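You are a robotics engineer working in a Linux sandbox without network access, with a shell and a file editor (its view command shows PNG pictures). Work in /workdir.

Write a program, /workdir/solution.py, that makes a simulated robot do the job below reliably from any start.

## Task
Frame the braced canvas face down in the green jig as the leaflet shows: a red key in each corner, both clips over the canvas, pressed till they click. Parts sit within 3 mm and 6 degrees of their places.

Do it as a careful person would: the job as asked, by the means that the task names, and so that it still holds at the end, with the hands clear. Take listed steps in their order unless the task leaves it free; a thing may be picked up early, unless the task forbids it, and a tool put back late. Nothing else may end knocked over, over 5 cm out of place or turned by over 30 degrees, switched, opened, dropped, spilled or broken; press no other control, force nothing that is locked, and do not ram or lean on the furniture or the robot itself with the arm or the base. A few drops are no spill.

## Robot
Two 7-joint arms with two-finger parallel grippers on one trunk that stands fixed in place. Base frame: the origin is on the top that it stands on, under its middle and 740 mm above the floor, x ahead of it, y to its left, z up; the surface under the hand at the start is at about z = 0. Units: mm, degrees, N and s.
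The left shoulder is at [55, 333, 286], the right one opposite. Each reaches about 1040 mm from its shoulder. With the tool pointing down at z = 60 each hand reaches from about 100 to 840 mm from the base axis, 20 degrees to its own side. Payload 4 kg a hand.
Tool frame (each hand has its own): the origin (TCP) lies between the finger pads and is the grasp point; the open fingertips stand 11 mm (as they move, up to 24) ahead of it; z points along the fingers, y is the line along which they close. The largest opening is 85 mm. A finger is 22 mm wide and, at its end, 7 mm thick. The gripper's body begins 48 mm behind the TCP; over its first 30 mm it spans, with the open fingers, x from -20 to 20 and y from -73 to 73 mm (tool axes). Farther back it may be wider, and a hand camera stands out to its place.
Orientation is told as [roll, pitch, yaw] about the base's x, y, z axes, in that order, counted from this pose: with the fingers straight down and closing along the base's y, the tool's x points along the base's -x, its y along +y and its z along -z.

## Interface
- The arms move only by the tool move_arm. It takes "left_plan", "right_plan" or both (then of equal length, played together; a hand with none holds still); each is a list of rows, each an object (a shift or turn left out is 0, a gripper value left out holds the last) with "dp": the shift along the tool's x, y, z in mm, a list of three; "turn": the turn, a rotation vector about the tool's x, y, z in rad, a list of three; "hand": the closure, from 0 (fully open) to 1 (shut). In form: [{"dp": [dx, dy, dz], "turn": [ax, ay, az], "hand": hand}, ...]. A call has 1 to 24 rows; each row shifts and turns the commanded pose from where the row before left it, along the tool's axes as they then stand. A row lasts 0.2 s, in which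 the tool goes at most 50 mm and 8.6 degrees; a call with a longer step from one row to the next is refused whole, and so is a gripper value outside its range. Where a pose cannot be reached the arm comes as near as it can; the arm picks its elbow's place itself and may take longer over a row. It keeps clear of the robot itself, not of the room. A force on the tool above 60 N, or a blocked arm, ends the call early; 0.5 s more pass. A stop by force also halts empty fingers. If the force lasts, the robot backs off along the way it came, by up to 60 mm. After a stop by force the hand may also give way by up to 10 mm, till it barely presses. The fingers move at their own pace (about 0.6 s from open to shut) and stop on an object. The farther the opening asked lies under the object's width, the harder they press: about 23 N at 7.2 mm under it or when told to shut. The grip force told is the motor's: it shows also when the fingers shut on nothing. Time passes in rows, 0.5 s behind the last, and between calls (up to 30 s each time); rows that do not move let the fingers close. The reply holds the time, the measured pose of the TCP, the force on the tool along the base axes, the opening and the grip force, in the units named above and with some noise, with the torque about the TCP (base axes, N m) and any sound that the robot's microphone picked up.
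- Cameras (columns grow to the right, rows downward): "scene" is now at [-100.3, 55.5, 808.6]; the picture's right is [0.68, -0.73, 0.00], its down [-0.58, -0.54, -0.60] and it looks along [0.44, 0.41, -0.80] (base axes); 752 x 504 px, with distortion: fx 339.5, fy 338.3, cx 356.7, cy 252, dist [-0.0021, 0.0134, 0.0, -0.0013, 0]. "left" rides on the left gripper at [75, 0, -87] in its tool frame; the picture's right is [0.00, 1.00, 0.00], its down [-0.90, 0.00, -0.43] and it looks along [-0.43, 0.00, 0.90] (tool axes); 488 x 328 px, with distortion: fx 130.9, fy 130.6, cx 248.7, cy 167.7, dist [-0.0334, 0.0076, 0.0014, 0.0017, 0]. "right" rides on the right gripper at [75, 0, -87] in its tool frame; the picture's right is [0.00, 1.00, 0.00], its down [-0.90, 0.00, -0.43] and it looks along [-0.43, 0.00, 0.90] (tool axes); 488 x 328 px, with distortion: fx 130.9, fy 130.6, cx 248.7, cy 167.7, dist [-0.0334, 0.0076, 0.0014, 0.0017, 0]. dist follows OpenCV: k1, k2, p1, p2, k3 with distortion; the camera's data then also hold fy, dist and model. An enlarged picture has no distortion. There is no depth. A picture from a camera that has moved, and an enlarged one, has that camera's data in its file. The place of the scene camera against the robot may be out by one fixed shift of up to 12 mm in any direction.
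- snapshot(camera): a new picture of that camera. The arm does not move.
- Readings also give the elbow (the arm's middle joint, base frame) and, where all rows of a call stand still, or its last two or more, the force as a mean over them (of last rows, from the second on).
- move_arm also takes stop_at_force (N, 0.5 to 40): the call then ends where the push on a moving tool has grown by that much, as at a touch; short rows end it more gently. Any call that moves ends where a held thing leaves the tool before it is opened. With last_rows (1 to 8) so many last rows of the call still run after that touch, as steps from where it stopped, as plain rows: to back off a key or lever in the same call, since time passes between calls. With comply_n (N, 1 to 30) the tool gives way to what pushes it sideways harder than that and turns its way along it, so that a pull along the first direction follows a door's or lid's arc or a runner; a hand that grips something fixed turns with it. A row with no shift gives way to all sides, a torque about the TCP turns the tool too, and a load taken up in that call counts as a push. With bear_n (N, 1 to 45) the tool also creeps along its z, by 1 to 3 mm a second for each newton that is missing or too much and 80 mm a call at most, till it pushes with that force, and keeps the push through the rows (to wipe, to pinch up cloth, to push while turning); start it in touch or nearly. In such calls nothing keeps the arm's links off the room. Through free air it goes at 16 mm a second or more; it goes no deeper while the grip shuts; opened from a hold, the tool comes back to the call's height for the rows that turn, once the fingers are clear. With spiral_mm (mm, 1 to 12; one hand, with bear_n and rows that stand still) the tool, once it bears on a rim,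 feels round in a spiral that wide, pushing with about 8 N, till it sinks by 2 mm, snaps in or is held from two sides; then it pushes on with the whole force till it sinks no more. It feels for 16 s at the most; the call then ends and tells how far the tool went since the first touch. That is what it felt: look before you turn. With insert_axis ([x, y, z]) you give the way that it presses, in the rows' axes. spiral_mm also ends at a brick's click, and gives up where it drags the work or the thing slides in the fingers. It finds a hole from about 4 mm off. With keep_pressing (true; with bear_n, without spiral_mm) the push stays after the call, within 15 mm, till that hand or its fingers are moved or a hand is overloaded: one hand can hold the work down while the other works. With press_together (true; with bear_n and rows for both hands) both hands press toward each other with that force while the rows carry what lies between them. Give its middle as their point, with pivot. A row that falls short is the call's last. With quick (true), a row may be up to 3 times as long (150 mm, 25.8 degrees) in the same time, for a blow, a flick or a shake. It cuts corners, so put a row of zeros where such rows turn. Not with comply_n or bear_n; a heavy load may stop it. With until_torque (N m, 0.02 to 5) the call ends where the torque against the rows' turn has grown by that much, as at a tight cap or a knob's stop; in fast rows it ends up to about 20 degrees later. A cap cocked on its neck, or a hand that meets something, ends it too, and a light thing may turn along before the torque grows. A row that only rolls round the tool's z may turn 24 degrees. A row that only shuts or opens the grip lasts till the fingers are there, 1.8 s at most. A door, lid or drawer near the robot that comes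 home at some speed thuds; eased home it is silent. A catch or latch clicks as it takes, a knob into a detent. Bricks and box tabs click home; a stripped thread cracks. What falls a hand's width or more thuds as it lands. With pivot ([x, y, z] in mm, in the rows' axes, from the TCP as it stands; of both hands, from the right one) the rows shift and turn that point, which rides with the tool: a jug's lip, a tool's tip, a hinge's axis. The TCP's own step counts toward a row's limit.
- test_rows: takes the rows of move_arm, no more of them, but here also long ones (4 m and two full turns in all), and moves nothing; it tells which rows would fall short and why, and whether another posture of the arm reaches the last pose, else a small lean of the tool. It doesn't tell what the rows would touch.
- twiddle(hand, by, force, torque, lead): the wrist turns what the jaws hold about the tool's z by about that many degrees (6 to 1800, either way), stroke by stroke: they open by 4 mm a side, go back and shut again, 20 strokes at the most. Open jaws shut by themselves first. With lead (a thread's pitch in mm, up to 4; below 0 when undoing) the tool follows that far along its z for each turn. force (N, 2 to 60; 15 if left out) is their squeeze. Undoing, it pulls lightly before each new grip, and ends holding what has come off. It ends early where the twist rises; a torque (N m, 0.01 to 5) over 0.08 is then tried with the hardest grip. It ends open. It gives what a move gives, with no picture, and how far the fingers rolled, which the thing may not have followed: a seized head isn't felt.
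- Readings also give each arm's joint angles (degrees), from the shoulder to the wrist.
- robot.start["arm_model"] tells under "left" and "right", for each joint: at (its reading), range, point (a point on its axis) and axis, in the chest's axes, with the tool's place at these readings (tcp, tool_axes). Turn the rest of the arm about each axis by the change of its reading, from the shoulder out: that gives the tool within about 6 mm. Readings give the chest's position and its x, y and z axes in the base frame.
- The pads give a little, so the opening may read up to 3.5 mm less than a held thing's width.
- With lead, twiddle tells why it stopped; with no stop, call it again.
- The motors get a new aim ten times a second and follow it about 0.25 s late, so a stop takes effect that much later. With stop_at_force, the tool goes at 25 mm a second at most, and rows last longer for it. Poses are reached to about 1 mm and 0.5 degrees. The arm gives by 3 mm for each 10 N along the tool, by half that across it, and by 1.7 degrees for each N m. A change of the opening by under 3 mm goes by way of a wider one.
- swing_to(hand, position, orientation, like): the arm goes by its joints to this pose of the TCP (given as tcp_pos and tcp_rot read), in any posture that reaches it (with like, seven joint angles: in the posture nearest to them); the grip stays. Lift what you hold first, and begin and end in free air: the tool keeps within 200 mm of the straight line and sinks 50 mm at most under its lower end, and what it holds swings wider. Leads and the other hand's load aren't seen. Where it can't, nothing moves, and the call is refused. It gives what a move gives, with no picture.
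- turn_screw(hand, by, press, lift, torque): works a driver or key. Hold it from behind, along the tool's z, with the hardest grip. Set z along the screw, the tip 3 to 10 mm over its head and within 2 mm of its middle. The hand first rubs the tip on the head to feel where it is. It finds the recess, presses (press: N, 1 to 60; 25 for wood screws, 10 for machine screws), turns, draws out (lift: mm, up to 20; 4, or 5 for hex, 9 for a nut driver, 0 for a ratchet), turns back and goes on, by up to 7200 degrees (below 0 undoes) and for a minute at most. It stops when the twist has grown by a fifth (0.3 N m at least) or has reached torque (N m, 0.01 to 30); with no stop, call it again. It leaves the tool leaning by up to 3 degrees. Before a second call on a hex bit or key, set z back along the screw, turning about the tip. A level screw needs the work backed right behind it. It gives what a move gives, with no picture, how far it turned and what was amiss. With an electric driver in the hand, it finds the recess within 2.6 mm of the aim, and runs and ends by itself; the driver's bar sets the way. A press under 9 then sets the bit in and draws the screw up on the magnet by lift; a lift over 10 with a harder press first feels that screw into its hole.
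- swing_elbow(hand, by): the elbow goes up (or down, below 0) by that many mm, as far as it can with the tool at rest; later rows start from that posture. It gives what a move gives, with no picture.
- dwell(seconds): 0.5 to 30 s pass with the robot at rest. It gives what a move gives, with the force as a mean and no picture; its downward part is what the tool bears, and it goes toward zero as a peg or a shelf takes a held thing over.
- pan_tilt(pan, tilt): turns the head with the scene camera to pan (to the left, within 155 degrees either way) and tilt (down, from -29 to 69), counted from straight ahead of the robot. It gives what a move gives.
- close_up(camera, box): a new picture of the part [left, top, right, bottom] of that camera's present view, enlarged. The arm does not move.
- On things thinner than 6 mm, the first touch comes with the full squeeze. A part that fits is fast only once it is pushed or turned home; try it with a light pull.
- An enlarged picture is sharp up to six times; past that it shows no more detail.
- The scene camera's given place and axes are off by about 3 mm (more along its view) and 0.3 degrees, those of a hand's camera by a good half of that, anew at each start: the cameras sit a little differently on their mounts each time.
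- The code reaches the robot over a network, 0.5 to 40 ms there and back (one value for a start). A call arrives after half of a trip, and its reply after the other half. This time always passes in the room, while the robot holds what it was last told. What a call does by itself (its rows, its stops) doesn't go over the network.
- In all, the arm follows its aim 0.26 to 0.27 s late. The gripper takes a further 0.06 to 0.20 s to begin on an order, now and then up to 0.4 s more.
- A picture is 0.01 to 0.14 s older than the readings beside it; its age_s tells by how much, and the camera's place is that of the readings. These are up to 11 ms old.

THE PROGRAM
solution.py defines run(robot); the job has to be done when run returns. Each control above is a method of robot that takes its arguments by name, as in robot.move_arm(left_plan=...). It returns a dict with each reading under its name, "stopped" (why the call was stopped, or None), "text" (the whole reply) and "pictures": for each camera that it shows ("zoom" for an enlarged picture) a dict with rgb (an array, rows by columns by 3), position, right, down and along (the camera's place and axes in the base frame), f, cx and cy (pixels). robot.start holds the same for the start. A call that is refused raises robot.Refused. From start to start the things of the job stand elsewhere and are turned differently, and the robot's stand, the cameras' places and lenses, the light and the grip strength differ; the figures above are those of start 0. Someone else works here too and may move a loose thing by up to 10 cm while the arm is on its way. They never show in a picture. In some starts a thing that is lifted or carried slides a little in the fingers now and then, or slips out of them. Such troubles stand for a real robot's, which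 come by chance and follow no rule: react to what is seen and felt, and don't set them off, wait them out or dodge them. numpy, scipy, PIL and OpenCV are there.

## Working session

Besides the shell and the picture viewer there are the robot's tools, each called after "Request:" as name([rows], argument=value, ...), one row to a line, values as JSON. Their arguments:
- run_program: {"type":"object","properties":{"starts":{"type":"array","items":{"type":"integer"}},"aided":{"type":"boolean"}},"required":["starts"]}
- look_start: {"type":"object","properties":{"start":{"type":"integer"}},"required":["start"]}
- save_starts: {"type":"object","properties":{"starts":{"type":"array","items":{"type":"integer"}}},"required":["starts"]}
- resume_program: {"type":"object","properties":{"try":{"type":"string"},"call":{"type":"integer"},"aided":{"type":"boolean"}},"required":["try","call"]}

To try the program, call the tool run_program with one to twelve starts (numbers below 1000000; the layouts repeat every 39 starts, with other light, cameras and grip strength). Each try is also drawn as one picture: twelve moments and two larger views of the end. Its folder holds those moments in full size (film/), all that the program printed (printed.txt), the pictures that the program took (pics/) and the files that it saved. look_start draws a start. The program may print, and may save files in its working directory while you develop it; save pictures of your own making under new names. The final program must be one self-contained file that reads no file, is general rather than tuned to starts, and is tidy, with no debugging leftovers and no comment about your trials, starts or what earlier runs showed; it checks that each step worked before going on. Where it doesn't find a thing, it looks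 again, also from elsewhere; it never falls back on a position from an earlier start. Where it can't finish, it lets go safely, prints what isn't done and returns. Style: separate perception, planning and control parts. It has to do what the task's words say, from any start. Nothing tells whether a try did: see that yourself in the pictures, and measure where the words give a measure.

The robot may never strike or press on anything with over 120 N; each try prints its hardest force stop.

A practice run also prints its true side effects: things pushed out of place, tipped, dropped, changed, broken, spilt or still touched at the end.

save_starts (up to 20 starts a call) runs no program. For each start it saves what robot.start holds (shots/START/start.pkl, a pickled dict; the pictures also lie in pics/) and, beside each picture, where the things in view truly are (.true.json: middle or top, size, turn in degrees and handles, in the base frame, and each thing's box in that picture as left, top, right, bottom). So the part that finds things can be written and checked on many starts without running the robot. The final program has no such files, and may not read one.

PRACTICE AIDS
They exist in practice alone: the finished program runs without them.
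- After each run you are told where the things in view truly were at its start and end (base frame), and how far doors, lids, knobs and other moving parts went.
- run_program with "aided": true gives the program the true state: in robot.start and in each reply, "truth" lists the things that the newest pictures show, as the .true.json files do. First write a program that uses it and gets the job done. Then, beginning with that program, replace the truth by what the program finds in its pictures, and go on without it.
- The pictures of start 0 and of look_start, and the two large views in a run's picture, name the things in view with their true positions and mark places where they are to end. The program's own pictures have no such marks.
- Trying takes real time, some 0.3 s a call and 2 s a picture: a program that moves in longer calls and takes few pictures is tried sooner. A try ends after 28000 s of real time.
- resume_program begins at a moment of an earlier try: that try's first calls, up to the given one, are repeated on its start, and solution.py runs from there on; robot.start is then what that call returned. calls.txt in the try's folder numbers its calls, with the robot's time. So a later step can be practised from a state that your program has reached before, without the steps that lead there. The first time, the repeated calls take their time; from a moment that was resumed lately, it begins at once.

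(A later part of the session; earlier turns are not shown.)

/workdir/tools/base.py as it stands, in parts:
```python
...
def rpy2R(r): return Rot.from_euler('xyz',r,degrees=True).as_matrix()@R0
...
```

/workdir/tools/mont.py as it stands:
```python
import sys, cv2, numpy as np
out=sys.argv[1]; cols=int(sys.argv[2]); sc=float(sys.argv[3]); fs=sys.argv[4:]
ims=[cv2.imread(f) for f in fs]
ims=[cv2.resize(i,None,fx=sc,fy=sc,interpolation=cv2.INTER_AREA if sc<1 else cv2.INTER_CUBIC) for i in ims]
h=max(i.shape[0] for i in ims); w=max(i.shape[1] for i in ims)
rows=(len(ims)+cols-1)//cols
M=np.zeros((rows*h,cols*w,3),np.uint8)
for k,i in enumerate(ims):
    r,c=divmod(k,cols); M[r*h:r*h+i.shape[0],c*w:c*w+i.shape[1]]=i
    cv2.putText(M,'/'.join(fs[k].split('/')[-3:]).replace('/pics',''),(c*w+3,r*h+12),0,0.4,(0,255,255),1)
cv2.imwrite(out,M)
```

```bash
cd /workdir; cat runs/004_start1/printed.txt | head -70; ls runs/004_start1/pics; cat runs/004_start1/calls.txt
```

```text
go [400 300 150] [0 0 0] -> [400.3, 299.9, 150.1] [-0.1, 0.0, 0.0] F [-0.8, 0.3, -0.5] w 85.2 q [-19.8, 20.6, -31.3, 118.3, 14.8, 44.9, 159.5] t 1.7 real 0.9 None []
time: 1.7
left_tcp_pos: [400.3, 299.9, 150.1]
left_tcp_rot: [-0.1, 0.0, 0.0]
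left_contact_force: [-0.8, 0.3, -0.5]
left_wrist_torque: [0.02, 0.01, -0.01]
left_grip_width: 85.2
left_grasp_force: 0.1
left_joint angles: [-19.8, 20.6, -31.3, 118.3, 14.8, 44.9, 159.5]
left_elbow: [193.9, 383.5, 679.6]
right_tcp_pos: [375.6, -265.3, 342.6]
right_tcp_rot: [0.0, 0.0, 0.0]
right_contact_force: [0.4, -0.5, 0.3]
right_wrist_torque: [-0.01, 0.0, 0.03]
right_grip_width: 85.3
right_grasp_force: 0.1
right_joint angles: [120.1, -30.8, 73.7, 99.8, 29.5, 89.7, 130.9]
right_elbow: [175.3, -506.8, 647.1]
left joints allow a turn about the tool's z of: [80.0, -360.0]
chest position: [-0.0, -0.2, 285.7]
chest axes: [[1.0, 0.0001, 0.0], [-0.0001, 1.0, 0.0], [0.0, 0.0, 1.0]]
head pan, tilt: [-10.9, 68.8]
go [400 300 150] [0 0 0] -> [400.3, 299.8, 150.1] [0.0, 0.0, 0.0] F [-0.2, 1.2, 0.0] w 85.2 q [-19.6, 20.5, -31.2, 118.3, 14.9, 44.9, 159.4] t 2.5 real 0.5 None []
go [470 323  50] [0 0 0] -> [469.2, 323.3, 49.2] [0.0, 0.1, 0.0] F [-0.2, 0.2, 0.2] w 85.2 q [-15.4, 38.5, -23.2, 112.2, 25.7, 34.4, 155.2] t 3.8 real 0.7 None []
zoom [429 323   8] 6 real 0.9 5.91 times; it has an f, cx and cy of its own
go [520 323  50] [0 0 0] -> [519.8, 322.8, 51.4] [0.0, 0.1, 0.0] F [-0.3, 0.4, -0.1] w 85.2 q [-14.2, 42.4, -22.9, 102.0, 23.7, 40.6, 158.4] t 4.8 real 0.7 None []
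zoom [429 323   8] 6 real 0.8 5.69 times; it has an f, cx and cy of its own
go [429 323  40] [0 0 0] -> [428.9, 323.6, 39.5] [0.0, -0.1, 0.0] F [-0.1, -1.1, 0.0] w 85.2 q [-14.3, 36.4, -21.0, 120.4, 27.3, 27.6, 152.6] t 5.9 real 0.7 None []
zoom [429 323   8] 6 real 1.2 5.94 times; it has an f, cx and cy of its own
go [429 323  40] [  0   0 -76] -> [429.4, 321.3, 40.3] [0.3, -0.2, -34.3] F [0.9, -0.8, -0.2] w 85.2 q [-25.8, 41.1, -38.6, 120.0, 46.6, 34.6, 168.1] t 7.6 real 1.0 stopped in row 6 (left hand): the arm was blocked (upper arm on something outside); the commanded pose is now the measured one []
zoom [429 323   8] 6 real 0.9 5.96 times; it has an f, cx and cy of its own
go [429 280  40] [  0   0 -76] -> [432.2, 317.3, 44.6] [1.1, -0.5, -37.2] F [0.3, 0.6, -0.6] w 85.2 q [-25.8, 40.9, -40.2, 120.1, 48.3, 35.5, 168.4] t 8.5 real 0.5 stopped in row 2 (left hand): the arm was blocked (upper arm on something outside); the commanded pose is now the measured one []
zoom [429 323   8] 6 real 0.8 5.94 times; it has an f, cx and cy of its own
go [400 300  80] [0 0 0] -> [399.1, 300.0, 79.5] [0.1, -0.1, 0.2] F [0.3, -0.1, -0.5] w 85.2 q [-23.8, 32.7, -39.4, 123.4, 36.2, 35.7, 138.3] t 10.1 real 0.7 None []
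go [390 404  50] [0 0 0] -> [397.7, 346.0, 66.6] [0.2, 0.0, -1.2] F [1.2, -0.7, 0.7] w 85.2 q [-28.5, 33.4, -35.2, 124.5, 36.6, 32.6, 147.2] t 12.0 real 0.8 stopped in row 3 (left hand): the arm was blocked (upper arm on something outside); the commanded pose is now the measured one []
zoom [325 404   8] 6 real 1.2 5.72 times; it has an f, cx and cy of its own
go [325 404  40] [0 0 0] -> [358.6, 371.5, 51.5] [0.0, -0.1, -2.0] F [0.0, 0.1, 0.0] w 85.2 q [-32.2, 32.5, -32.1, 131.9, 41.5, 25.4, 147.8] t 13.1 real 0.6 stopped in row 3 (left hand): the arm was blocked (upper arm on something outside); the commanded pose is now the measured one []
zoom [325 404   8] 6 real 0.7 5.90 times; it has an f, cx and cy of its own
go [390 232  70] [0 0 0] -> [390.0, 233.9, 69.5] [0.2, 0.3, 0.1] F [-0.2, -0.6, 0.0] w 85.2 q [-9.4, 33.4, -35.0, 123.0, 34.6, 33.9, 129.1] t 15.3 real 0.8 None []
zoom [316 232  22] 6 real 0.8 5.78 times; it has an f, cx and cy of its own
zoom [415 240  22] 6 real 0.6 5.94 times; it has an f, cx and cy of its own
zoom [316 232  22] 2 real 0.5 1.91 times; it has an f, cx and cy of its own
go [490 240  60] [0 0 0] -> [489.2, 238.5, 60.6] [0.0, -0.1, 0.0] F [-0.5, -0.1, -0.4] w 85.2 q [-10.5, 42.2, -34.0, 105.9, 33.9, 42.3, 137.6] t 17.3 real 0.8 None []
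zoom [415 240  22] 6 real 1.0 5.79 times; it has an f, cx and cy of its own
{'stopped': None, 'text': 'left hand would fall short: row 3 (row 3: joint 4 at its end (1 is at the shoulder); short by 98.0 mm and 0.0 degrees; no clear posture reaches the last pose from here; it does with the tool turned by [-18.0, -24.0, 0.0] degrees about the base axes)', 'left hand would fall short': 'row 3 (row 3: joint 4 at its end (1 is at the shoulder); short by 98.0 mm and 0.0 degrees; no clear posture reaches the last pose from here; it does with the tool turned by [-18.0, -24.0, 0.0] degrees about the base axes)', 'pictures': {}}
dict_keys(['stopped', 'text', 'taken', 'pictures'])
time: 18.4
left_tcp_pos: [489.3, 238.7, 60.6]
left_tcp_rot: [0.0, -0.1, 0.0]
left_contact_force: [0.1, 0.5, -0.5]
left_mean force: [-0.16, 0.09, -0.05]
left_wrist_torque: [-0.06, -0.07, 0.03]
left_grip_width: 85.2
left_grasp_force: 0.1
left_joint angles: [-10.5, 42.2, -34.0, 105.9, 33.9, 42.3, 137.6]
left_elbow: [333.3, 389.3, 600.6]
right_tcp_pos: [375.6, -265.3, 342.6]
right_tcp_rot: [0.0, 0.0, 0.0]
right_contact_force: [-0.1, -0.3, 0.2]
right_mean force: [-0.21, -0.04, 0.01]
right_wrist_torque: [0.04, 0.01, 0.03]
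right_grip_width: 85.3
right_grasp_force: 0.1
right_joint angles: [120.2, -30.8, 73.7, 99.8, 29.5, 89.7, 130.8]
right_elbow: [172.8, -509.8, 650.1]
chest position: [-0.0, -0.2, 285.7]
chest axes: [[1.0, 0.0, 0.0], [0.0, 1.0, 0.0], [0.0, 0.0, 1.0]]
head pan, tilt: [-10.9, 68.8]
hardest press of base, trunk or arm so far: 52 N
stops so far: 4
000_left.json
000_left.png
000_right.json
000_right.png
000_scene.json
000_scene.png
004_zoom.json
004_zoom.png
006_zoom.json
006_zoom.png
009_zoom.json
009_zoom.png
011_zoom.json
011_zoom.png
013_zoom.json
013_zoom.png
017_zoom.json
017_zoom.png
019_zoom.json
019_zoom.png
021_zoom.json
021_zoom.png
022_zoom.json
022_zoom.png
023_zoom.json
023_zoom.png
026_zoom.json
026_zoom.png
028_left.json
028_left.png
1 1.7 s move_arm
2 2.5 s move_arm
3 3.8 s move_arm
4 3.8 s close_up
5 4.8 s move_arm
6 4.8 s close_up
7 5.9 s move_arm
8 5.9 s close_up
9 7.6 s move_arm
10 7.6 s close_up
11 8.5 s move_arm
12 8.5 s close_up
13 10.1 s move_arm
14 12.0 s move_arm
15 12.0 s close_up
16 13.1 s move_arm
17 13.2 s close_up
18 15.3 s move_arm
19 15.3 s close_up
20 15.3 s close_up
21 15.3 s close_up
22 17.3 s move_arm
23 17.3 s close_up
24 17.3 s test_rows
25 17.3 s snapshot
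26 18.4 s dwell
27 19.5 s pan_tilt
```

View /workdir/runs/004_start1/film.png

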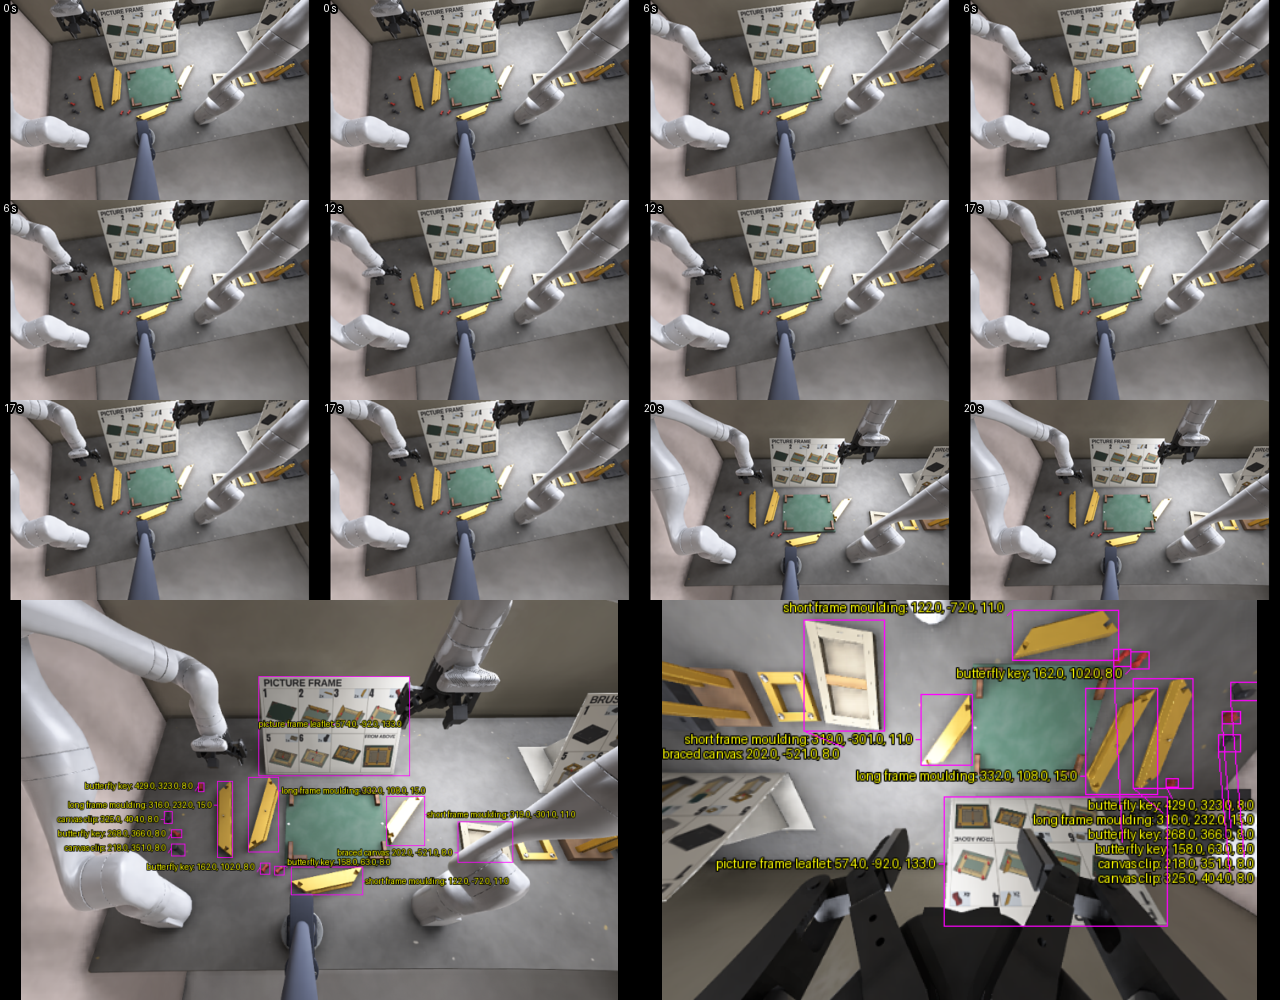

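```bash
cd /workdir; python3 tools/mont.py view/a.png 3 1 runs/004_start1/pics/0{04,06,09,11,13,17,19,21,22,23,26}_zoom.png runs/004_start1/pics/028_left.png; cat runs/004_start1/pics/004_zoom.json
```

```text
{"position": [394.0, 322.9, 136.0], "right": [-0.0001, 1.0, -0.001], "down": [0.9029, 0.0005, 0.4298], "along": [0.4298, -0.0009, -0.9029], "f": 773.7, "cx": 246.2, "cy": 306.5, "age_s": 0.113}
```

View /workdir/view/a.png

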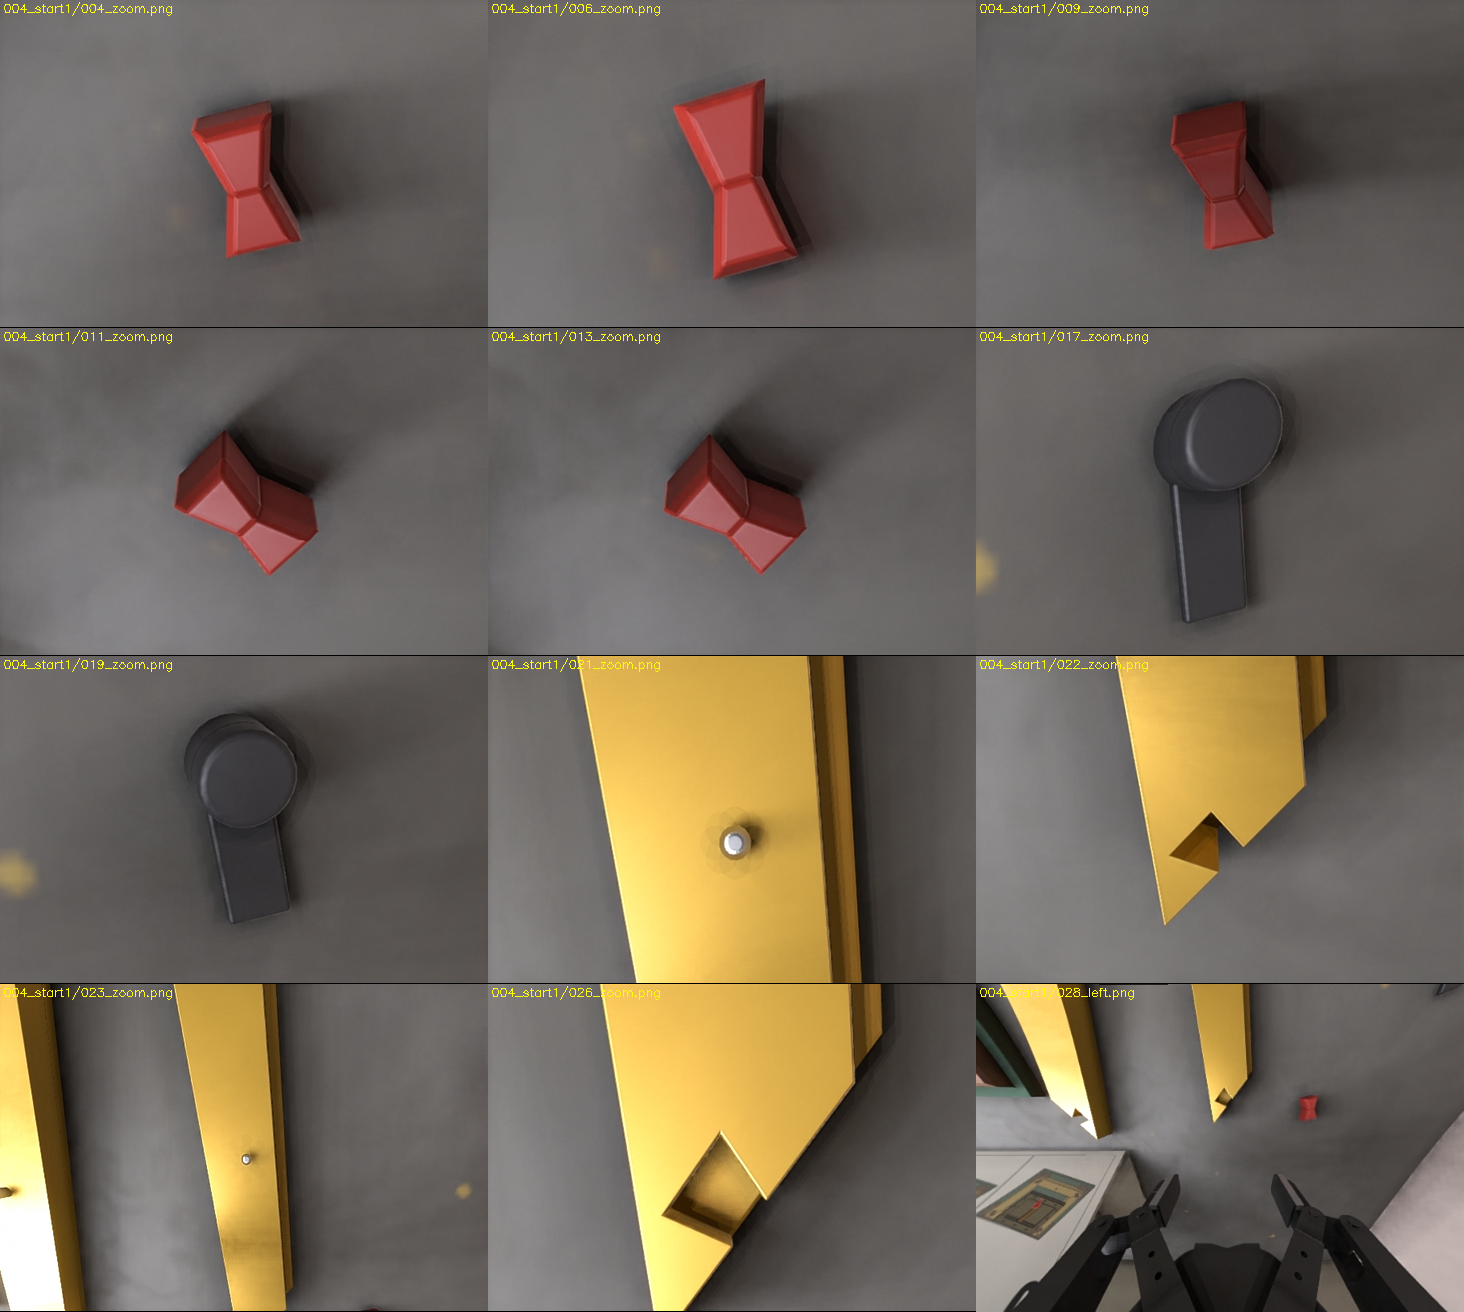

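```bash
cd /workdir; cat tools/base.py > solution.py; cat >> solution.py <<'EOF'
def run(robot):
    for pan,tilt in ((0,25),(70,25),(140,30),(-70,30),(45,69),(90,69),(-45,69),(0,69)):
        robot.pan_tilt(pan=pan,tilt=tilt); robot.snapshot(camera='scene')
EOF
```

```text
(no output)
```

Request:
run_program(starts=[1])

```text
start 1: the program ran to its end; ended at 17 s after 16 calls; force stops 0; side effects: none; picture: runs/005_start1/film.png
truly, at the start (base frame, mm): long frame moulding middle [332.0, 108.0, 15.0], turned 170.0 degrees; butterfly key middle [429.0, 323.0, 8.0], turned 14.0 degrees; short frame moulding middle [122.0, -72.0, 11.0], turned 101.0 degrees; butterfly key middle [162.0, 102.0, 8.0], turned 146.0 degrees; long frame moulding middle [316.0, 232.0, 15.0], turned 7.0 degrees; butterfly key middle [268.0, 366.0, 8.0], turned 55.0 degrees; short frame moulding middle [319.0, -301.0, 11.0], turned -39.0 degrees; butterfly key middle [158.0, 63.0, 8.0], turned -47.0 degrees; braced canvas middle [202.0, -521.0, 8.0], turned -8.0 degrees; canvas clip middle [218.0, 351.0, 8.0], turned 144.0 degrees; canvas clip middle [325.0, 404.0, 8.0], turned -76.0 degrees; picture frame leaflet middle [574.0, -92.0, 133.0], turned -90.0 degrees
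truly, at the end (base frame, mm): long frame moulding middle [332.0, 108.0, 15.0], turned 170.0 degrees; butterfly key middle [429.0, 323.0, 8.0], turned 14.0 degrees; short frame moulding middle [122.0, -72.0, 11.0], turned 101.0 degrees; butterfly key middle [162.0, 102.0, 8.0], turned 146.0 degrees; long frame moulding middle [316.0, 232.0, 15.0], turned 7.0 degrees; butterfly key middle [268.0, 366.0, 8.0], turned 55.0 degrees; short frame moulding middle [319.0, -301.0, 11.0], turned -39.0 degrees; butterfly key middle [158.0, 63.0, 8.0], turned -47.0 degrees; braced canvas middle [202.0, -521.0, 8.0], turned -8.0 degrees; canvas clip middle [218.0, 351.0, 8.0], turned 144.0 degrees; canvas clip middle [325.0, 404.0, 8.0], turned -76.0 degrees; picture frame leaflet middle [574.0, -92.0, 133.0], turned -90.0 degrees
```

```bash
cd /workdir; python3 tools/mont.py view/a.png 3 0.8 $(ls runs/005_start1/pics/*_scene.png); for f in runs/005_start1/pics/*_scene.json; do cat $f | cut -c1-150; echo; done
```

```text
{"position": [-100.8, -11.4, 788.8], "right": [-0.189, -0.982, 0.0], "down": [-0.9152, 0.1762, -0.3624], "along": [0.3558, -0.0685, -0.932], "f": 369.

{"position": [-57.0, 0.1, 854.4], "right": [0.0007, -1.0, 0.0], "down": [-0.4221, -0.0003, -0.9066], "along": [0.9066, 0.0006, -0.4221], "f": 369.3, "

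{"position": [-124.8, 96.8, 854.5], "right": [0.9398, -0.3418, 0.0], "down": [-0.1442, -0.3965, -0.9066], "along": [0.3099, 0.852, -0.422], "f": 369.3

{"position": [-237.3, 64.9, 845.6], "right": [0.6431, 0.7658, 0.0], "down": [0.3822, -0.321, -0.8665], "along": [-0.6636, 0.5572, -0.4991], "f": 369.3

{"position": [-125.6, -94.8, 845.6], "right": [-0.9401, -0.3408, 0.0], "down": [-0.17, 0.4691, -0.8666], "along": [0.2953, -0.8147, -0.499], "f": 369.

{"position": [-117.5, 42.6, 788.8], "right": [0.707, -0.7073, 0.0], "down": [-0.6595, -0.6592, -0.3614], "along": [0.2556, 0.2555, -0.9324], "f": 369.

{"position": [-160.0, 60.2, 788.8], "right": [1.0, 0.0003, 0.0], "down": [0.0003, -0.9324, -0.3614], "along": [-0.0001, 0.3614, -0.9324], "f": 369.3, 

{"position": [-117.4, -42.5, 788.8], "right": [-0.7063, -0.7079, 0.0], "down": [-0.6599, 0.6585, -0.3617], "along": [0.256, -0.2555, -0.9323], "f": 36

{"position": [-99.8, -0.0, 788.8], "right": [-0.0001, -1.0, 0.0], "down": [-0.9323, 0.0001, -0.3618], "along": [0.3618, 0.0, -0.9323], "f": 369.3, "cx
```

View /workdir/view/a.png

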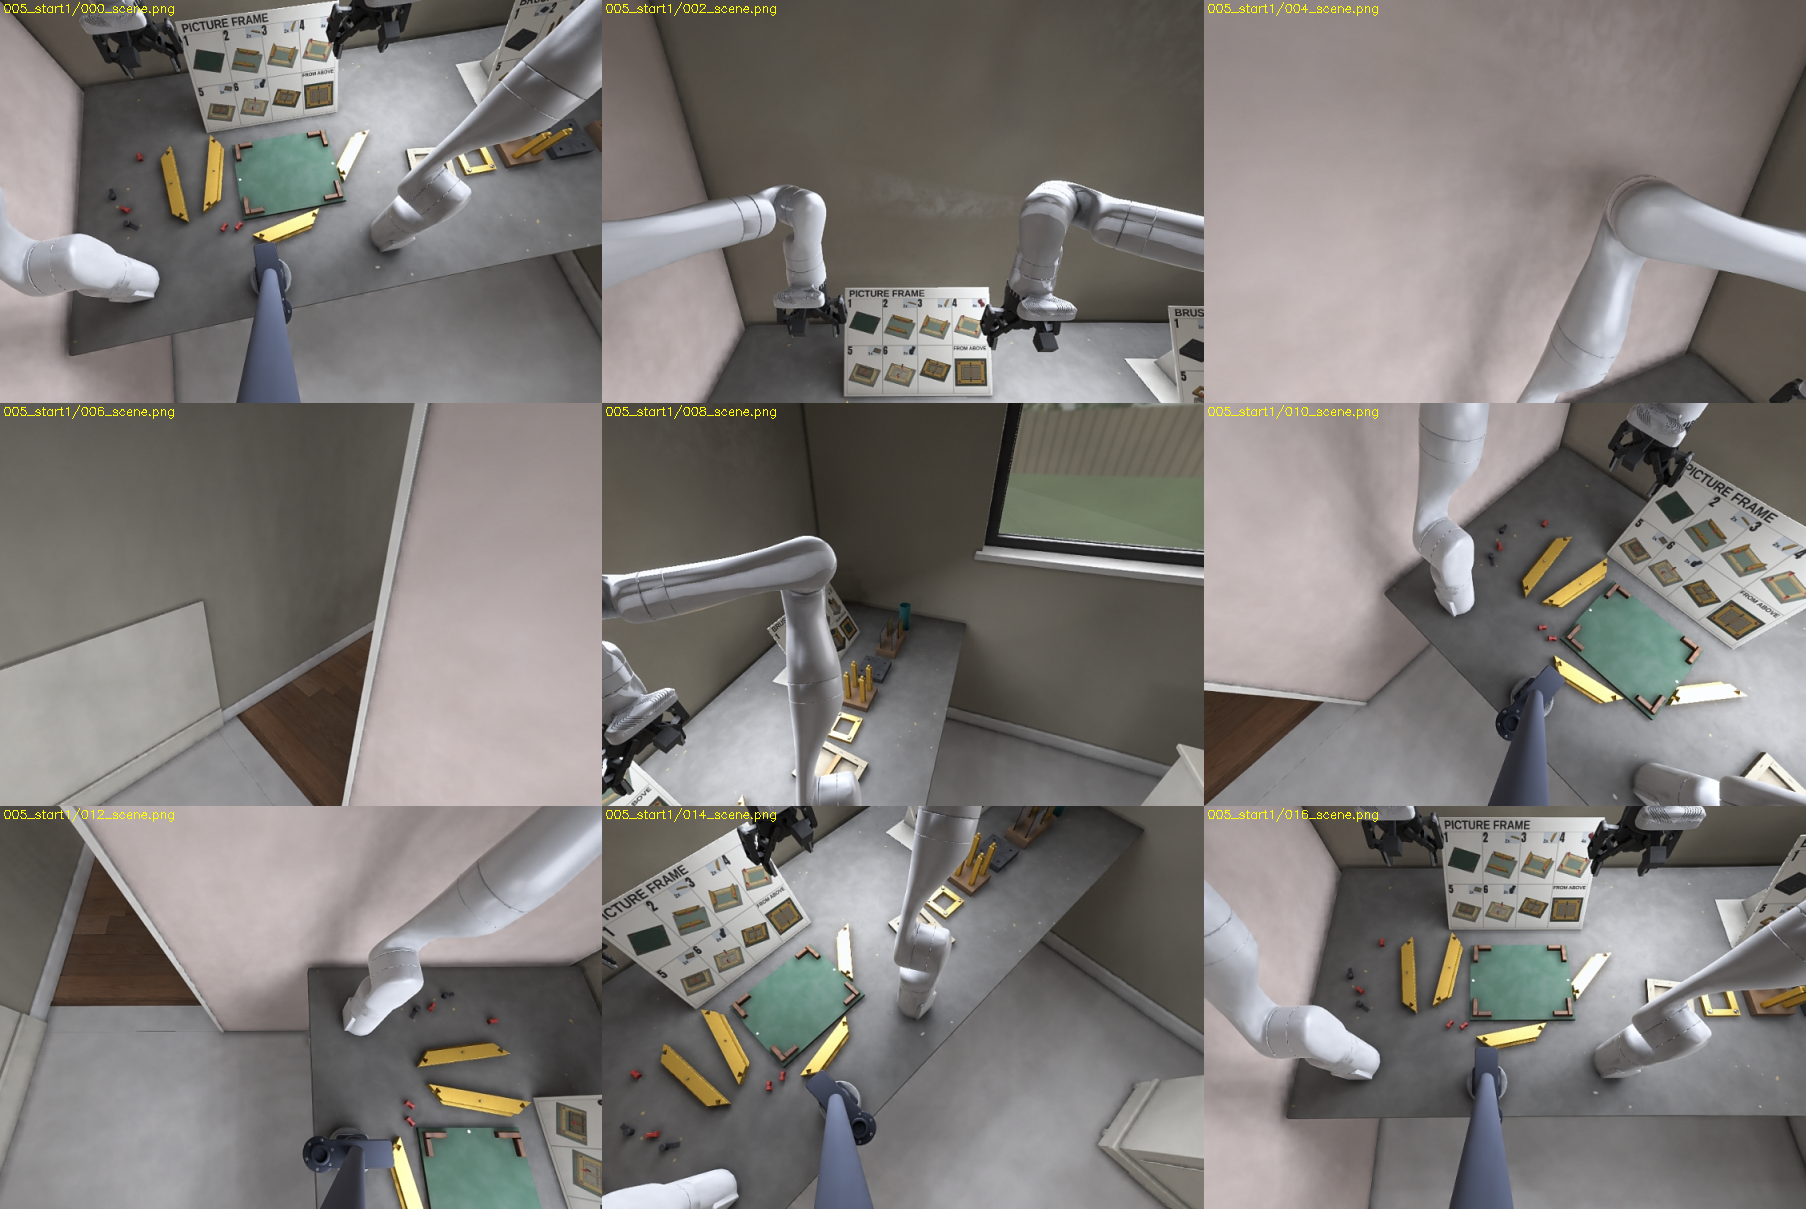

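```bash
cd /workdir; cat > tools/vis.py <<'EOF'
import numpy as np, cv2, json, pickle
def load(f):
    f=f.replace('.png','').replace('.json','')
    d=json.load(open(f+'.json'))
    for k in ('position','right','down','along','dist'):
        if k in d: d[k]=np.array(d[k],float)
    d['rgb']=cv2.imread(f+'.png')[:,:,::-1].copy()
    return d
def project(pic,P):
    d=np.asarray(P,float)-pic['position']
    z=d@pic['along']; z=np.where(z>1,z,np.nan); x=d@pic['right']/z; y=d@pic['down']/z
    if 'dist' in pic:
        k1,k2,p1,p2,k3=pic['dist']; r2=x*x+y*y; f=1+k1*r2+k2*r2**2+k3*r2**3
        x,y=x*f+2*p1*x*y+p2*(r2+2*x*x), y*f+p1*(r2+2*y*y)+2*p2*x*y
    return np.stack([pic['cx']+pic['f']*x,pic['cy']+pic.get('fy',pic['f'])*y],-1)
def topdown(pic,x0,x1,y0,y1,z,res,grid=None):
    xs=np.arange(x1,x0,-res); ys=np.arange(y1,y0,-res)
    X,Y=np.meshgrid(xs,ys,indexing='ij')
    uv=np.nan_to_num(project(pic,np.stack([X,Y,np.full_like(X,z,dtype=float)],-1)),nan=-10).astype(np.float32)
    im=cv2.remap(pic['rgb'],uv[...,0],uv[...,1],cv2.INTER_LINEAR)[:,:,::-1].copy()
    if grid:
        for x in np.arange(np.ceil(x0/grid)*grid,x1,grid):
            r=int(round((x1-x)/res)); cv2.putText(im,'%d'%x,(0,r),0,0.35,(0,255,255))
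            for y in np.arange(np.ceil(y0/grid)*grid,y1,grid):
                c=int(round((y1-y)/res)); cv2.circle(im,(c,r),1,(0,255,255),-1)
        for y in np.arange(np.ceil(y0/grid)*grid,y1,grid):
            c=int(round((y1-y)/res)); cv2.putText(im,'%d'%y,(c-8,10),0,0.3,(0,255,255))
    return im
EOF
cd /workdir; python3 - <<'EOF'
import sys; sys.path.insert(0,'tools')
from vis import *
ims=[topdown(load(f'shots/{s}/pics/000_scene'),-250,1000,-800,1200,0,2.5,100) for s in (0,1,4,18,10,15)]
cv2.imwrite('view/a.png',np.vstack([np.hstack(ims[i:i+2]) for i in (0,2,4)]))
EOF
```

```text
(no output)
```

View /workdir/view/a.png

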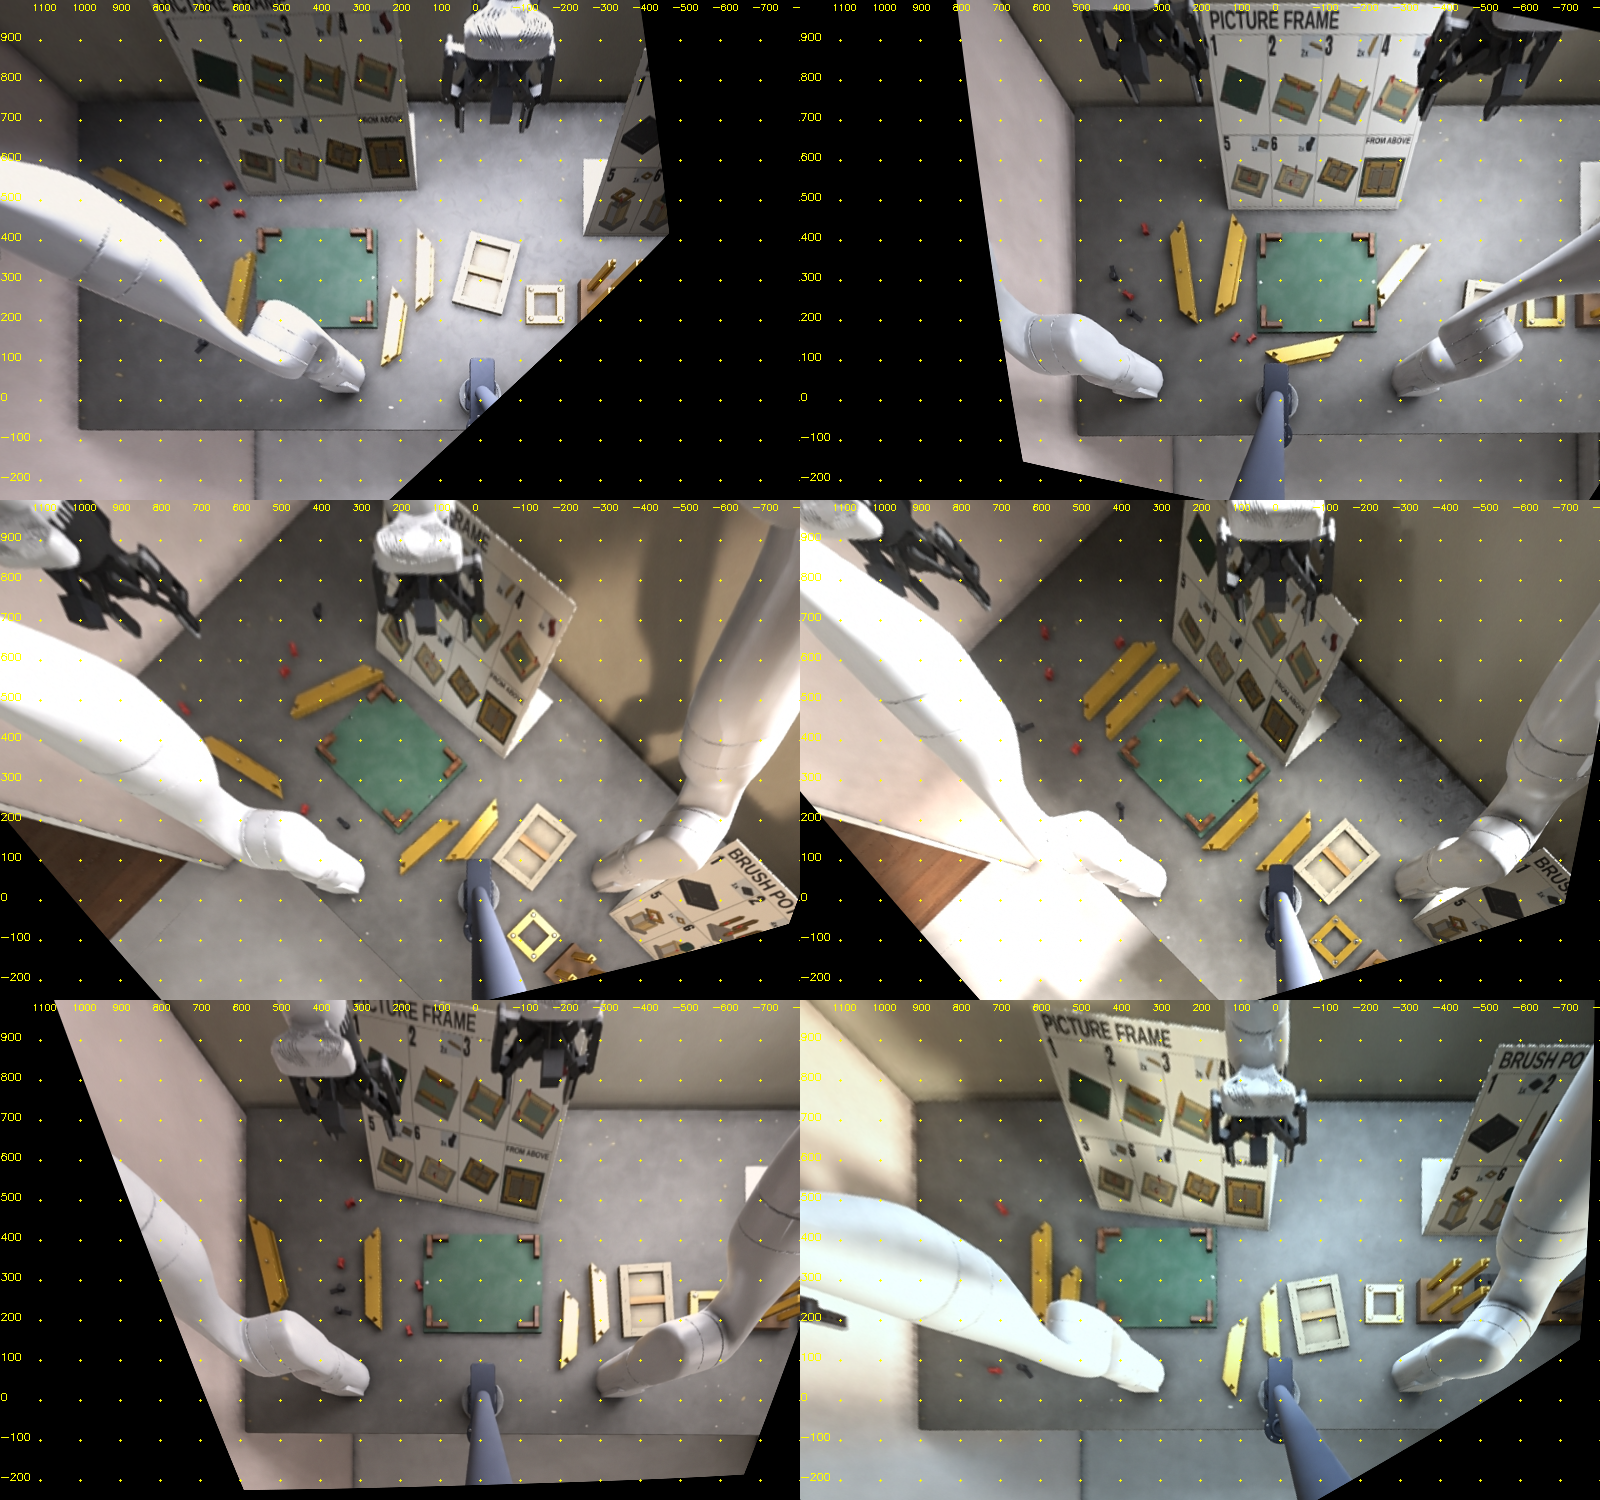

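```bash
cd /workdir; python3 - <<'EOF'
import sys; sys.path.insert(0,'tools')
import pickle, numpy as np
from base import *
np.set_printoptions(suppress=True,precision=2,linewidth=200)
def fk(m,q):
    R=np.eye(3); t=np.zeros(3); pts=[]; axs=[]
    for a,p,d in zip(m['axis'],m['point'],np.radians(np.array(q)-m['at'])):
        a=np.array(a)/np.linalg.norm(a); p=np.array(p)
        pts.append(R@p+t); axs.append(R@a)
        Ri=Rot.from_rotvec(a*d).as_matrix(); t=R@(p-Ri@p)+t; R=R@Ri
    return R@m['tcp']+t, R@np.array(m['tool_axes']).T, np.array(pts), np.array(axs)
D=[pickle.load(open(f'shots/{s}/start.pkl','rb')) for s in range(20)]
for side in ('left','right'):
    m=D[1]['arm_model'][side]
    p,R,pts,axs=fk(m,np.zeros(7)); print(side,'zero pose\n',np.c_[pts+[0,0,285.8],axs],p+[0,0,285.8],'\n',R)
    for d in D:
        p,R,pts,_=fk(m,d[side+'_joint angles']); 
        Rt=rpy2R(d[side+'_tcp_rot']); pic=d['pictures'][side]
        Rc=Rt.T@np.c_[pic['right'],pic['down'],pic['along']]
        own=np.array(d['arm_model'][side]['tcp'])+d['chest position']-d[side+'_tcp_pos']
        print(p+[0,0,285.8]-d[side+'_tcp_pos'],own,np.degrees(Rot.from_matrix(R.T@Rt).as_rotvec()),'elb',pts[3]+[0,0,285.8]-d[side+'_elbow'],'cam',Rt.T@(pic['position']-d[side+'_tcp_pos']),np.degrees(Rot.from_matrix(Rc).as_rotvec()),pic['f'],pic['cx'],pic['cy'])
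EOF
```

```text
left zero pose
 [[  60.    330.    157.5     0.      0.     -1.  ]
 [  59.99  335.4   285.8    -0.      1.      0.  ]
 [  60.01  341.75  496.25   -0.     -0.      1.  ]
 [  59.98  335.35  706.61   -0.      1.      0.  ]
 [  59.93  329.02  915.03   -0.     -0.      1.  ]
 [  59.93  328.81 1020.95   -0.      1.      0.  ]
 [  59.88  328.6  1188.45    0.     -0.      1.  ]] [  59.9   328.59 1330.45] 
 [[-1.  0.  0.]
 [-0. -1. -0.]
 [ 0. -0.  1.]]
[-0.44  0.22 -0.09] [-0.5  0.1  0.1] [ 0.02 -0.01 -0.03] elb [ 1.54 -3.51  0.9 ] cam [ 74.9   0.5 -86.8] [-20.09 -19.94  88.42] 130.9 248.7 167.7
[ 0.52  0.56 -0.14] [ 0.1 -0.1 -0.2] [ 0.04 -0.01  0.07] elb [4.48 1.21 0.01] cam [ 74.9  -0.4 -86.6] [-19.98 -20.03  88.36] 130.9 248.7 167.7
[-0.62 -0.09 -0.04] [-0.4 -0.1 -0.1] [-0.01 -0.02 -0.02] elb [-1.37  1.61  0.55] cam [ 74.7   0.  -86.9] [-20.03 -19.9   88.38] 130.9 248.7 167.7
[-0.29 -0.05  0.3 ] [-0.4  0.2  0. ] [-0.02  0.05 -0.02] elb [-1.39  0.77 -0.61] cam [ 75.5   -0.05 -86.8 ] [-20.04 -19.96  88.36] 130.9 248.7 167.7
[ 0.09 -0.11  0.27] [0. 0. 0.] [0.02 0.13 0.05] elb [-1.31 -0.69  0.38] cam [ 75.2   0.1 -86.8] [-20.06 -20.02  88.31] 130.9 248.7 167.7
[-0.06  0.02 -0.17] [-0.4  0.4  0. ] [-0.04  0.02 -0.04] elb [-0.85 -1.33 -1.01] cam [ 75.    0.9 -86.6] [-20.05 -19.9   88.41] 130.9 248.7 167.7
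[0.28 0.21 0.6 ] [-0.2  0.1  0.1] [ 0.03 -0.   -0.05] elb [ 1.47 -1.45 -0.1 ] cam [ 74.7   0.5 -86.7] [-19.9  -19.99  88.36] 130.9 248.7 167.7
[ 0.07  0.51 -0.35] [ 0.   0.4 -0.1] [ 0.06  0.01 -0.05] elb [1.33 0.35 1.23] cam [ 74.6   0.4 -86.7] [-20.   -20.05  88.43] 130.9 248.7 167.7
[ 0.28 -0.12  0.27] [0.2 0.4 0.3] [-0.06  0.02 -0.06] elb [-1.75  0.28 -0.96] cam [ 74.8   0.3 -86.9] [-20.14 -20.    88.4 ] 130.9 248.7 167.7
[-0.08  0.22  0.41] [-0.1  0.4  0.1] [-0.01  0.01  0.03] elb [ 0.74 -1.45  0.07] cam [ 75.5  -0.2 -86.8] [-20.02 -20.02  88.49] 130.9 248.7 167.7
[-0.03 -0.02  0.36] [-0.1  0.1 -0. ] [0.   0.04 0.07] elb [ 1.34 -1.01  2.76] cam [ 75.    -0.43 -86.9 ] [-20.05 -20.04  88.33] 130.9 248.7 167.7
[ 0.23  0.1  -0.14] [-0.1  0.   0.1] [ 0.05 -0.06  0.03] elb [-1.13  1.95  1.84] cam [ 74.85  -0.65 -86.93] [-19.91 -19.95  88.36] 130.9 248.7 167.7
[-0.17 -0.11  0.17] [-0.3  0.1 -0.1] [ 0.01  0.   -0.02] elb [ 2.26  0.15 -1.2 ] cam [ 74.5   0.  -86.8] [-20.07 -19.89  88.42] 130.9 248.7 167.7
[ 0.18  0.99 -0.25] [-0.2  0.4 -0.2] [0.05 0.02 0.1 ] elb [-1.87 -0.51 -1.28] cam [ 75.    -0.33 -87.  ] [-19.92 -20.03  88.34] 130.9 248.7 167.7
[-0.02  0.28  0.47] [-0.2  0.1 -0.1] [0.04 0.04 0.01] elb [-0.76  0.48 -1.08] cam [ 75.1   0.4 -86.7] [-20.03 -19.95  88.52] 130.9 248.7 167.7
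[0.13 0.01 0.3 ] [-0.1  0.2  0. ] [ 0.02  0.02 -0.06] elb [ 0.38 -1.03  1.71] cam [ 74.9   0.8 -86.9] [-19.96 -20.01  88.42] 130.9 248.7 167.7
[-0.17  0.2   0.03] [-0.5  0.1  0.4] [-0.03  0.03 -0.04] elb [ 0.29 -0.21 -0.4 ] cam [ 76.4  -0.3 -86.3] [-19.96 -19.94  88.33] 130.9 248.7 167.7
[-0.21 -0.03  0.34] [-0.3 -0.1  0.1] [-0.01  0.01 -0.01] elb [-0.47 -0.21  1.22] cam [ 74.9  -0.2 -86.9] [-19.97 -19.9   88.45] 130.9 248.7 167.7
[-0.01 -0.    0.31] [ 0.1  0.  -0.1] [ 0.   -0.    0.06] elb [-1.81 -0.99  2.41] cam [ 74.6  -0.4 -86.9] [-19.97 -19.97  88.37] 130.9 248.7 167.7
[-0.13  0.41  0.45] [-0.1  0.3 -0.1] [-0.03  0.04  0.01] elb [ 0.13  1.73 -0.95] cam [ 75.4   0.9 -86.9] [-20.   -20.11  88.31] 130.9 248.7 167.7
right zero pose
 [[  60.   -330.    157.5     0.      0.      1.  ]
 [  60.02 -335.33  285.8    -0.      1.      0.  ]
 [  60.02 -341.75  496.22    0.      0.     -1.  ]
 [  60.01 -335.42  706.62   -0.      1.      0.  ]
 [  60.07 -329.02  915.03    0.      0.     -1.  ]
 [  60.01 -328.9  1020.95   -0.      1.      0.  ]
 [  59.95 -328.71 1188.45    0.      0.     -1.  ]] [  59.94 -328.69 1330.45] 
 [[-1.  0. -0.]
 [-0. -1. -0.]
 [-0. -0.  1.]]
[ 0.1  -0.16  0.46] [-0.1 -0.2  0. ] [-0.01  0.06  0.01] elb [-0.09  1.11  1.  ] cam [ 73.6   -0.75 -87.5 ] [-20.05 -20.    88.42] 130.9 248.7 167.7
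[ 0.29  0.25 -0.12] [ 0.1 -0.1 -0.2] [-0.01  0.07  0.06] elb [-0.91  0.11  3.27] cam [ 76.    1.2 -87.6] [-20.01 -20.05  88.37] 130.9 248.7 167.7
[-0.26  0.25  0.28] [ 0.   0.1 -0.2] [-0.    0.01  0.11] elb [1.32 2.84 2.05] cam [ 75.3  -1.3 -87.6] [-20.   -19.93  88.38] 130.9 248.7 167.7
[-0.19  0.36 -0.09] [-0.   0.1  0.2] [-0.01 -0.11  0.1 ] elb [-1.98 -0.05 -1.98] cam [ 75.05   1.17 -87.83] [-20.04 -19.89  88.33] 130.9 248.7 167.7
[ 0.2  -0.13  0.02] [0.2 0.  0. ] [ 0.    0.05 -0.03] elb [-0.82 -0.46 -0.35] cam [ 73.8  -0.6 -87.8] [-20.06 -20.    88.33] 130.9 248.7 167.7
[ 0.64 -0.23  0.14] [-0.   0.4  0.1] [-0.02  0.01 -0.03] elb [ 0.41 -1.07 -2.89] cam [ 74.    -1.08 -87.7 ] [-19.99 -19.91  88.36] 130.9 248.7 167.7
[ 0.25 -0.22  0.11] [-0.1  0.1  0. ] [-0.02  0.03  0.03] elb [-0.31  1.03 -0.55] cam [ 74.7   -1.13 -87.6 ] [-19.92 -19.97  88.26] 130.9 248.7 167.7
[ 0.47  0.3  -0.08] [ 0.2  0.3 -0.1] [-0.01  0.05  0.01] elb [-0.25 -3.47  1.35] cam [ 76.   -1.2 -87.9] [-20.   -20.07  88.41] 130.9 248.7 167.7
[0.16 0.43 0.02] [0.1 0.1 0.1] [ 0.07 -0.05  0.05] elb [-0.5  -0.27 -2.37] cam [ 74.94  -1.43 -87.73] [-20.12 -19.94  88.36] 130.9 248.7 167.7
[0.75 0.15 0.03] [ 0.4  0.3 -0.1] [-0.05  0.01  0.02] elb [-1.86  0.73  0.81] cam [ 74.95   0.9  -87.53] [-19.96 -19.99  88.44] 130.9 248.7 167.7
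[-0.04 -0.2  -0.42] [ 0.   0.2 -0.2] [-0.06 -0.04  0.06] elb [1.99 1.51 2.33] cam [ 76.6    0.07 -87.7 ] [-20.02 -20.02  88.33] 130.9 248.7 167.7
[ 0.35 -0.31  0.2 ] [0.3 0.1 0.1] [-0.02  0.05 -0.02] elb [1.2  0.12 0.37] cam [ 76.1  -0.3 -87.8] [-19.9  -20.03  88.39] 130.9 248.7 167.7
[ 0.14 -0.14  0.17] [-0.2  0.1  0. ] [ 0.    0.01 -0.07] elb [-1.16 -0.87 -2.43] cam [ 76.5  -0.8 -87.8] [-20.03 -19.91  88.44] 130.9 248.7 167.7
[0.49 0.76 0.1 ] [ 0.3  0.2 -0.1] [0.08 0.01 0.09] elb [1.04 2.   1.19] cam [ 75.95  -0.33 -87.73] [-19.92 -19.96  88.38] 130.9 248.7 167.7
[ 0.01 -0.12 -0.45] [0.1 0.2 0. ] [-0.07 -0.    0.02] elb [ 2.04  2.9  -0.95] cam [ 74.8  -1.2 -87.6] [-20.02 -19.99  88.53] 130.9 248.7 167.7
[-0.01 -0.17  0.16] [0.  0.1 0. ] [ 0.02 -0.02 -0.08] elb [-1.67  0.85  0.8 ] cam [ 74.1  -0.8 -87.8] [-19.97 -19.99  88.46] 130.9 248.7 167.7
[ 0.44 -0.    0.02] [0.3 0.1 0.1] [ 0.01  0.01 -0.03] elb [-0.15  3.08 -2.2 ] cam [ 76.3   0.5 -87.5] [-19.97 -19.95  88.39] 130.9 248.7 167.7
[0.52 0.51 0.28] [ 0.   0.1 -0.1] [0.02 0.12 0.17] elb [0.68 0.85 0.17] cam [ 75.5   -1.23 -87.8 ] [-20.02 -19.91  88.37] 130.9 248.7 167.7
[-0.4   0.37  0.1 ] [-0.1  0.   0.3] [ 0.02 -0.02  0.01] elb [-1.49  1.06 -1.88] cam [ 76.4   0.1 -87.9] [-19.98 -20.    88.36] 130.9 248.7 167.7
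[ 0.1   0.7  -0.21] [0.3 0.4 0. ] [-0.02 -0.12  0.1 ] elb [-2.32 -2.7   2.31] cam [ 73.75  -0.5  -87.83] [-19.95 -20.07  88.3 ] 130.9 248.7 167.7
```

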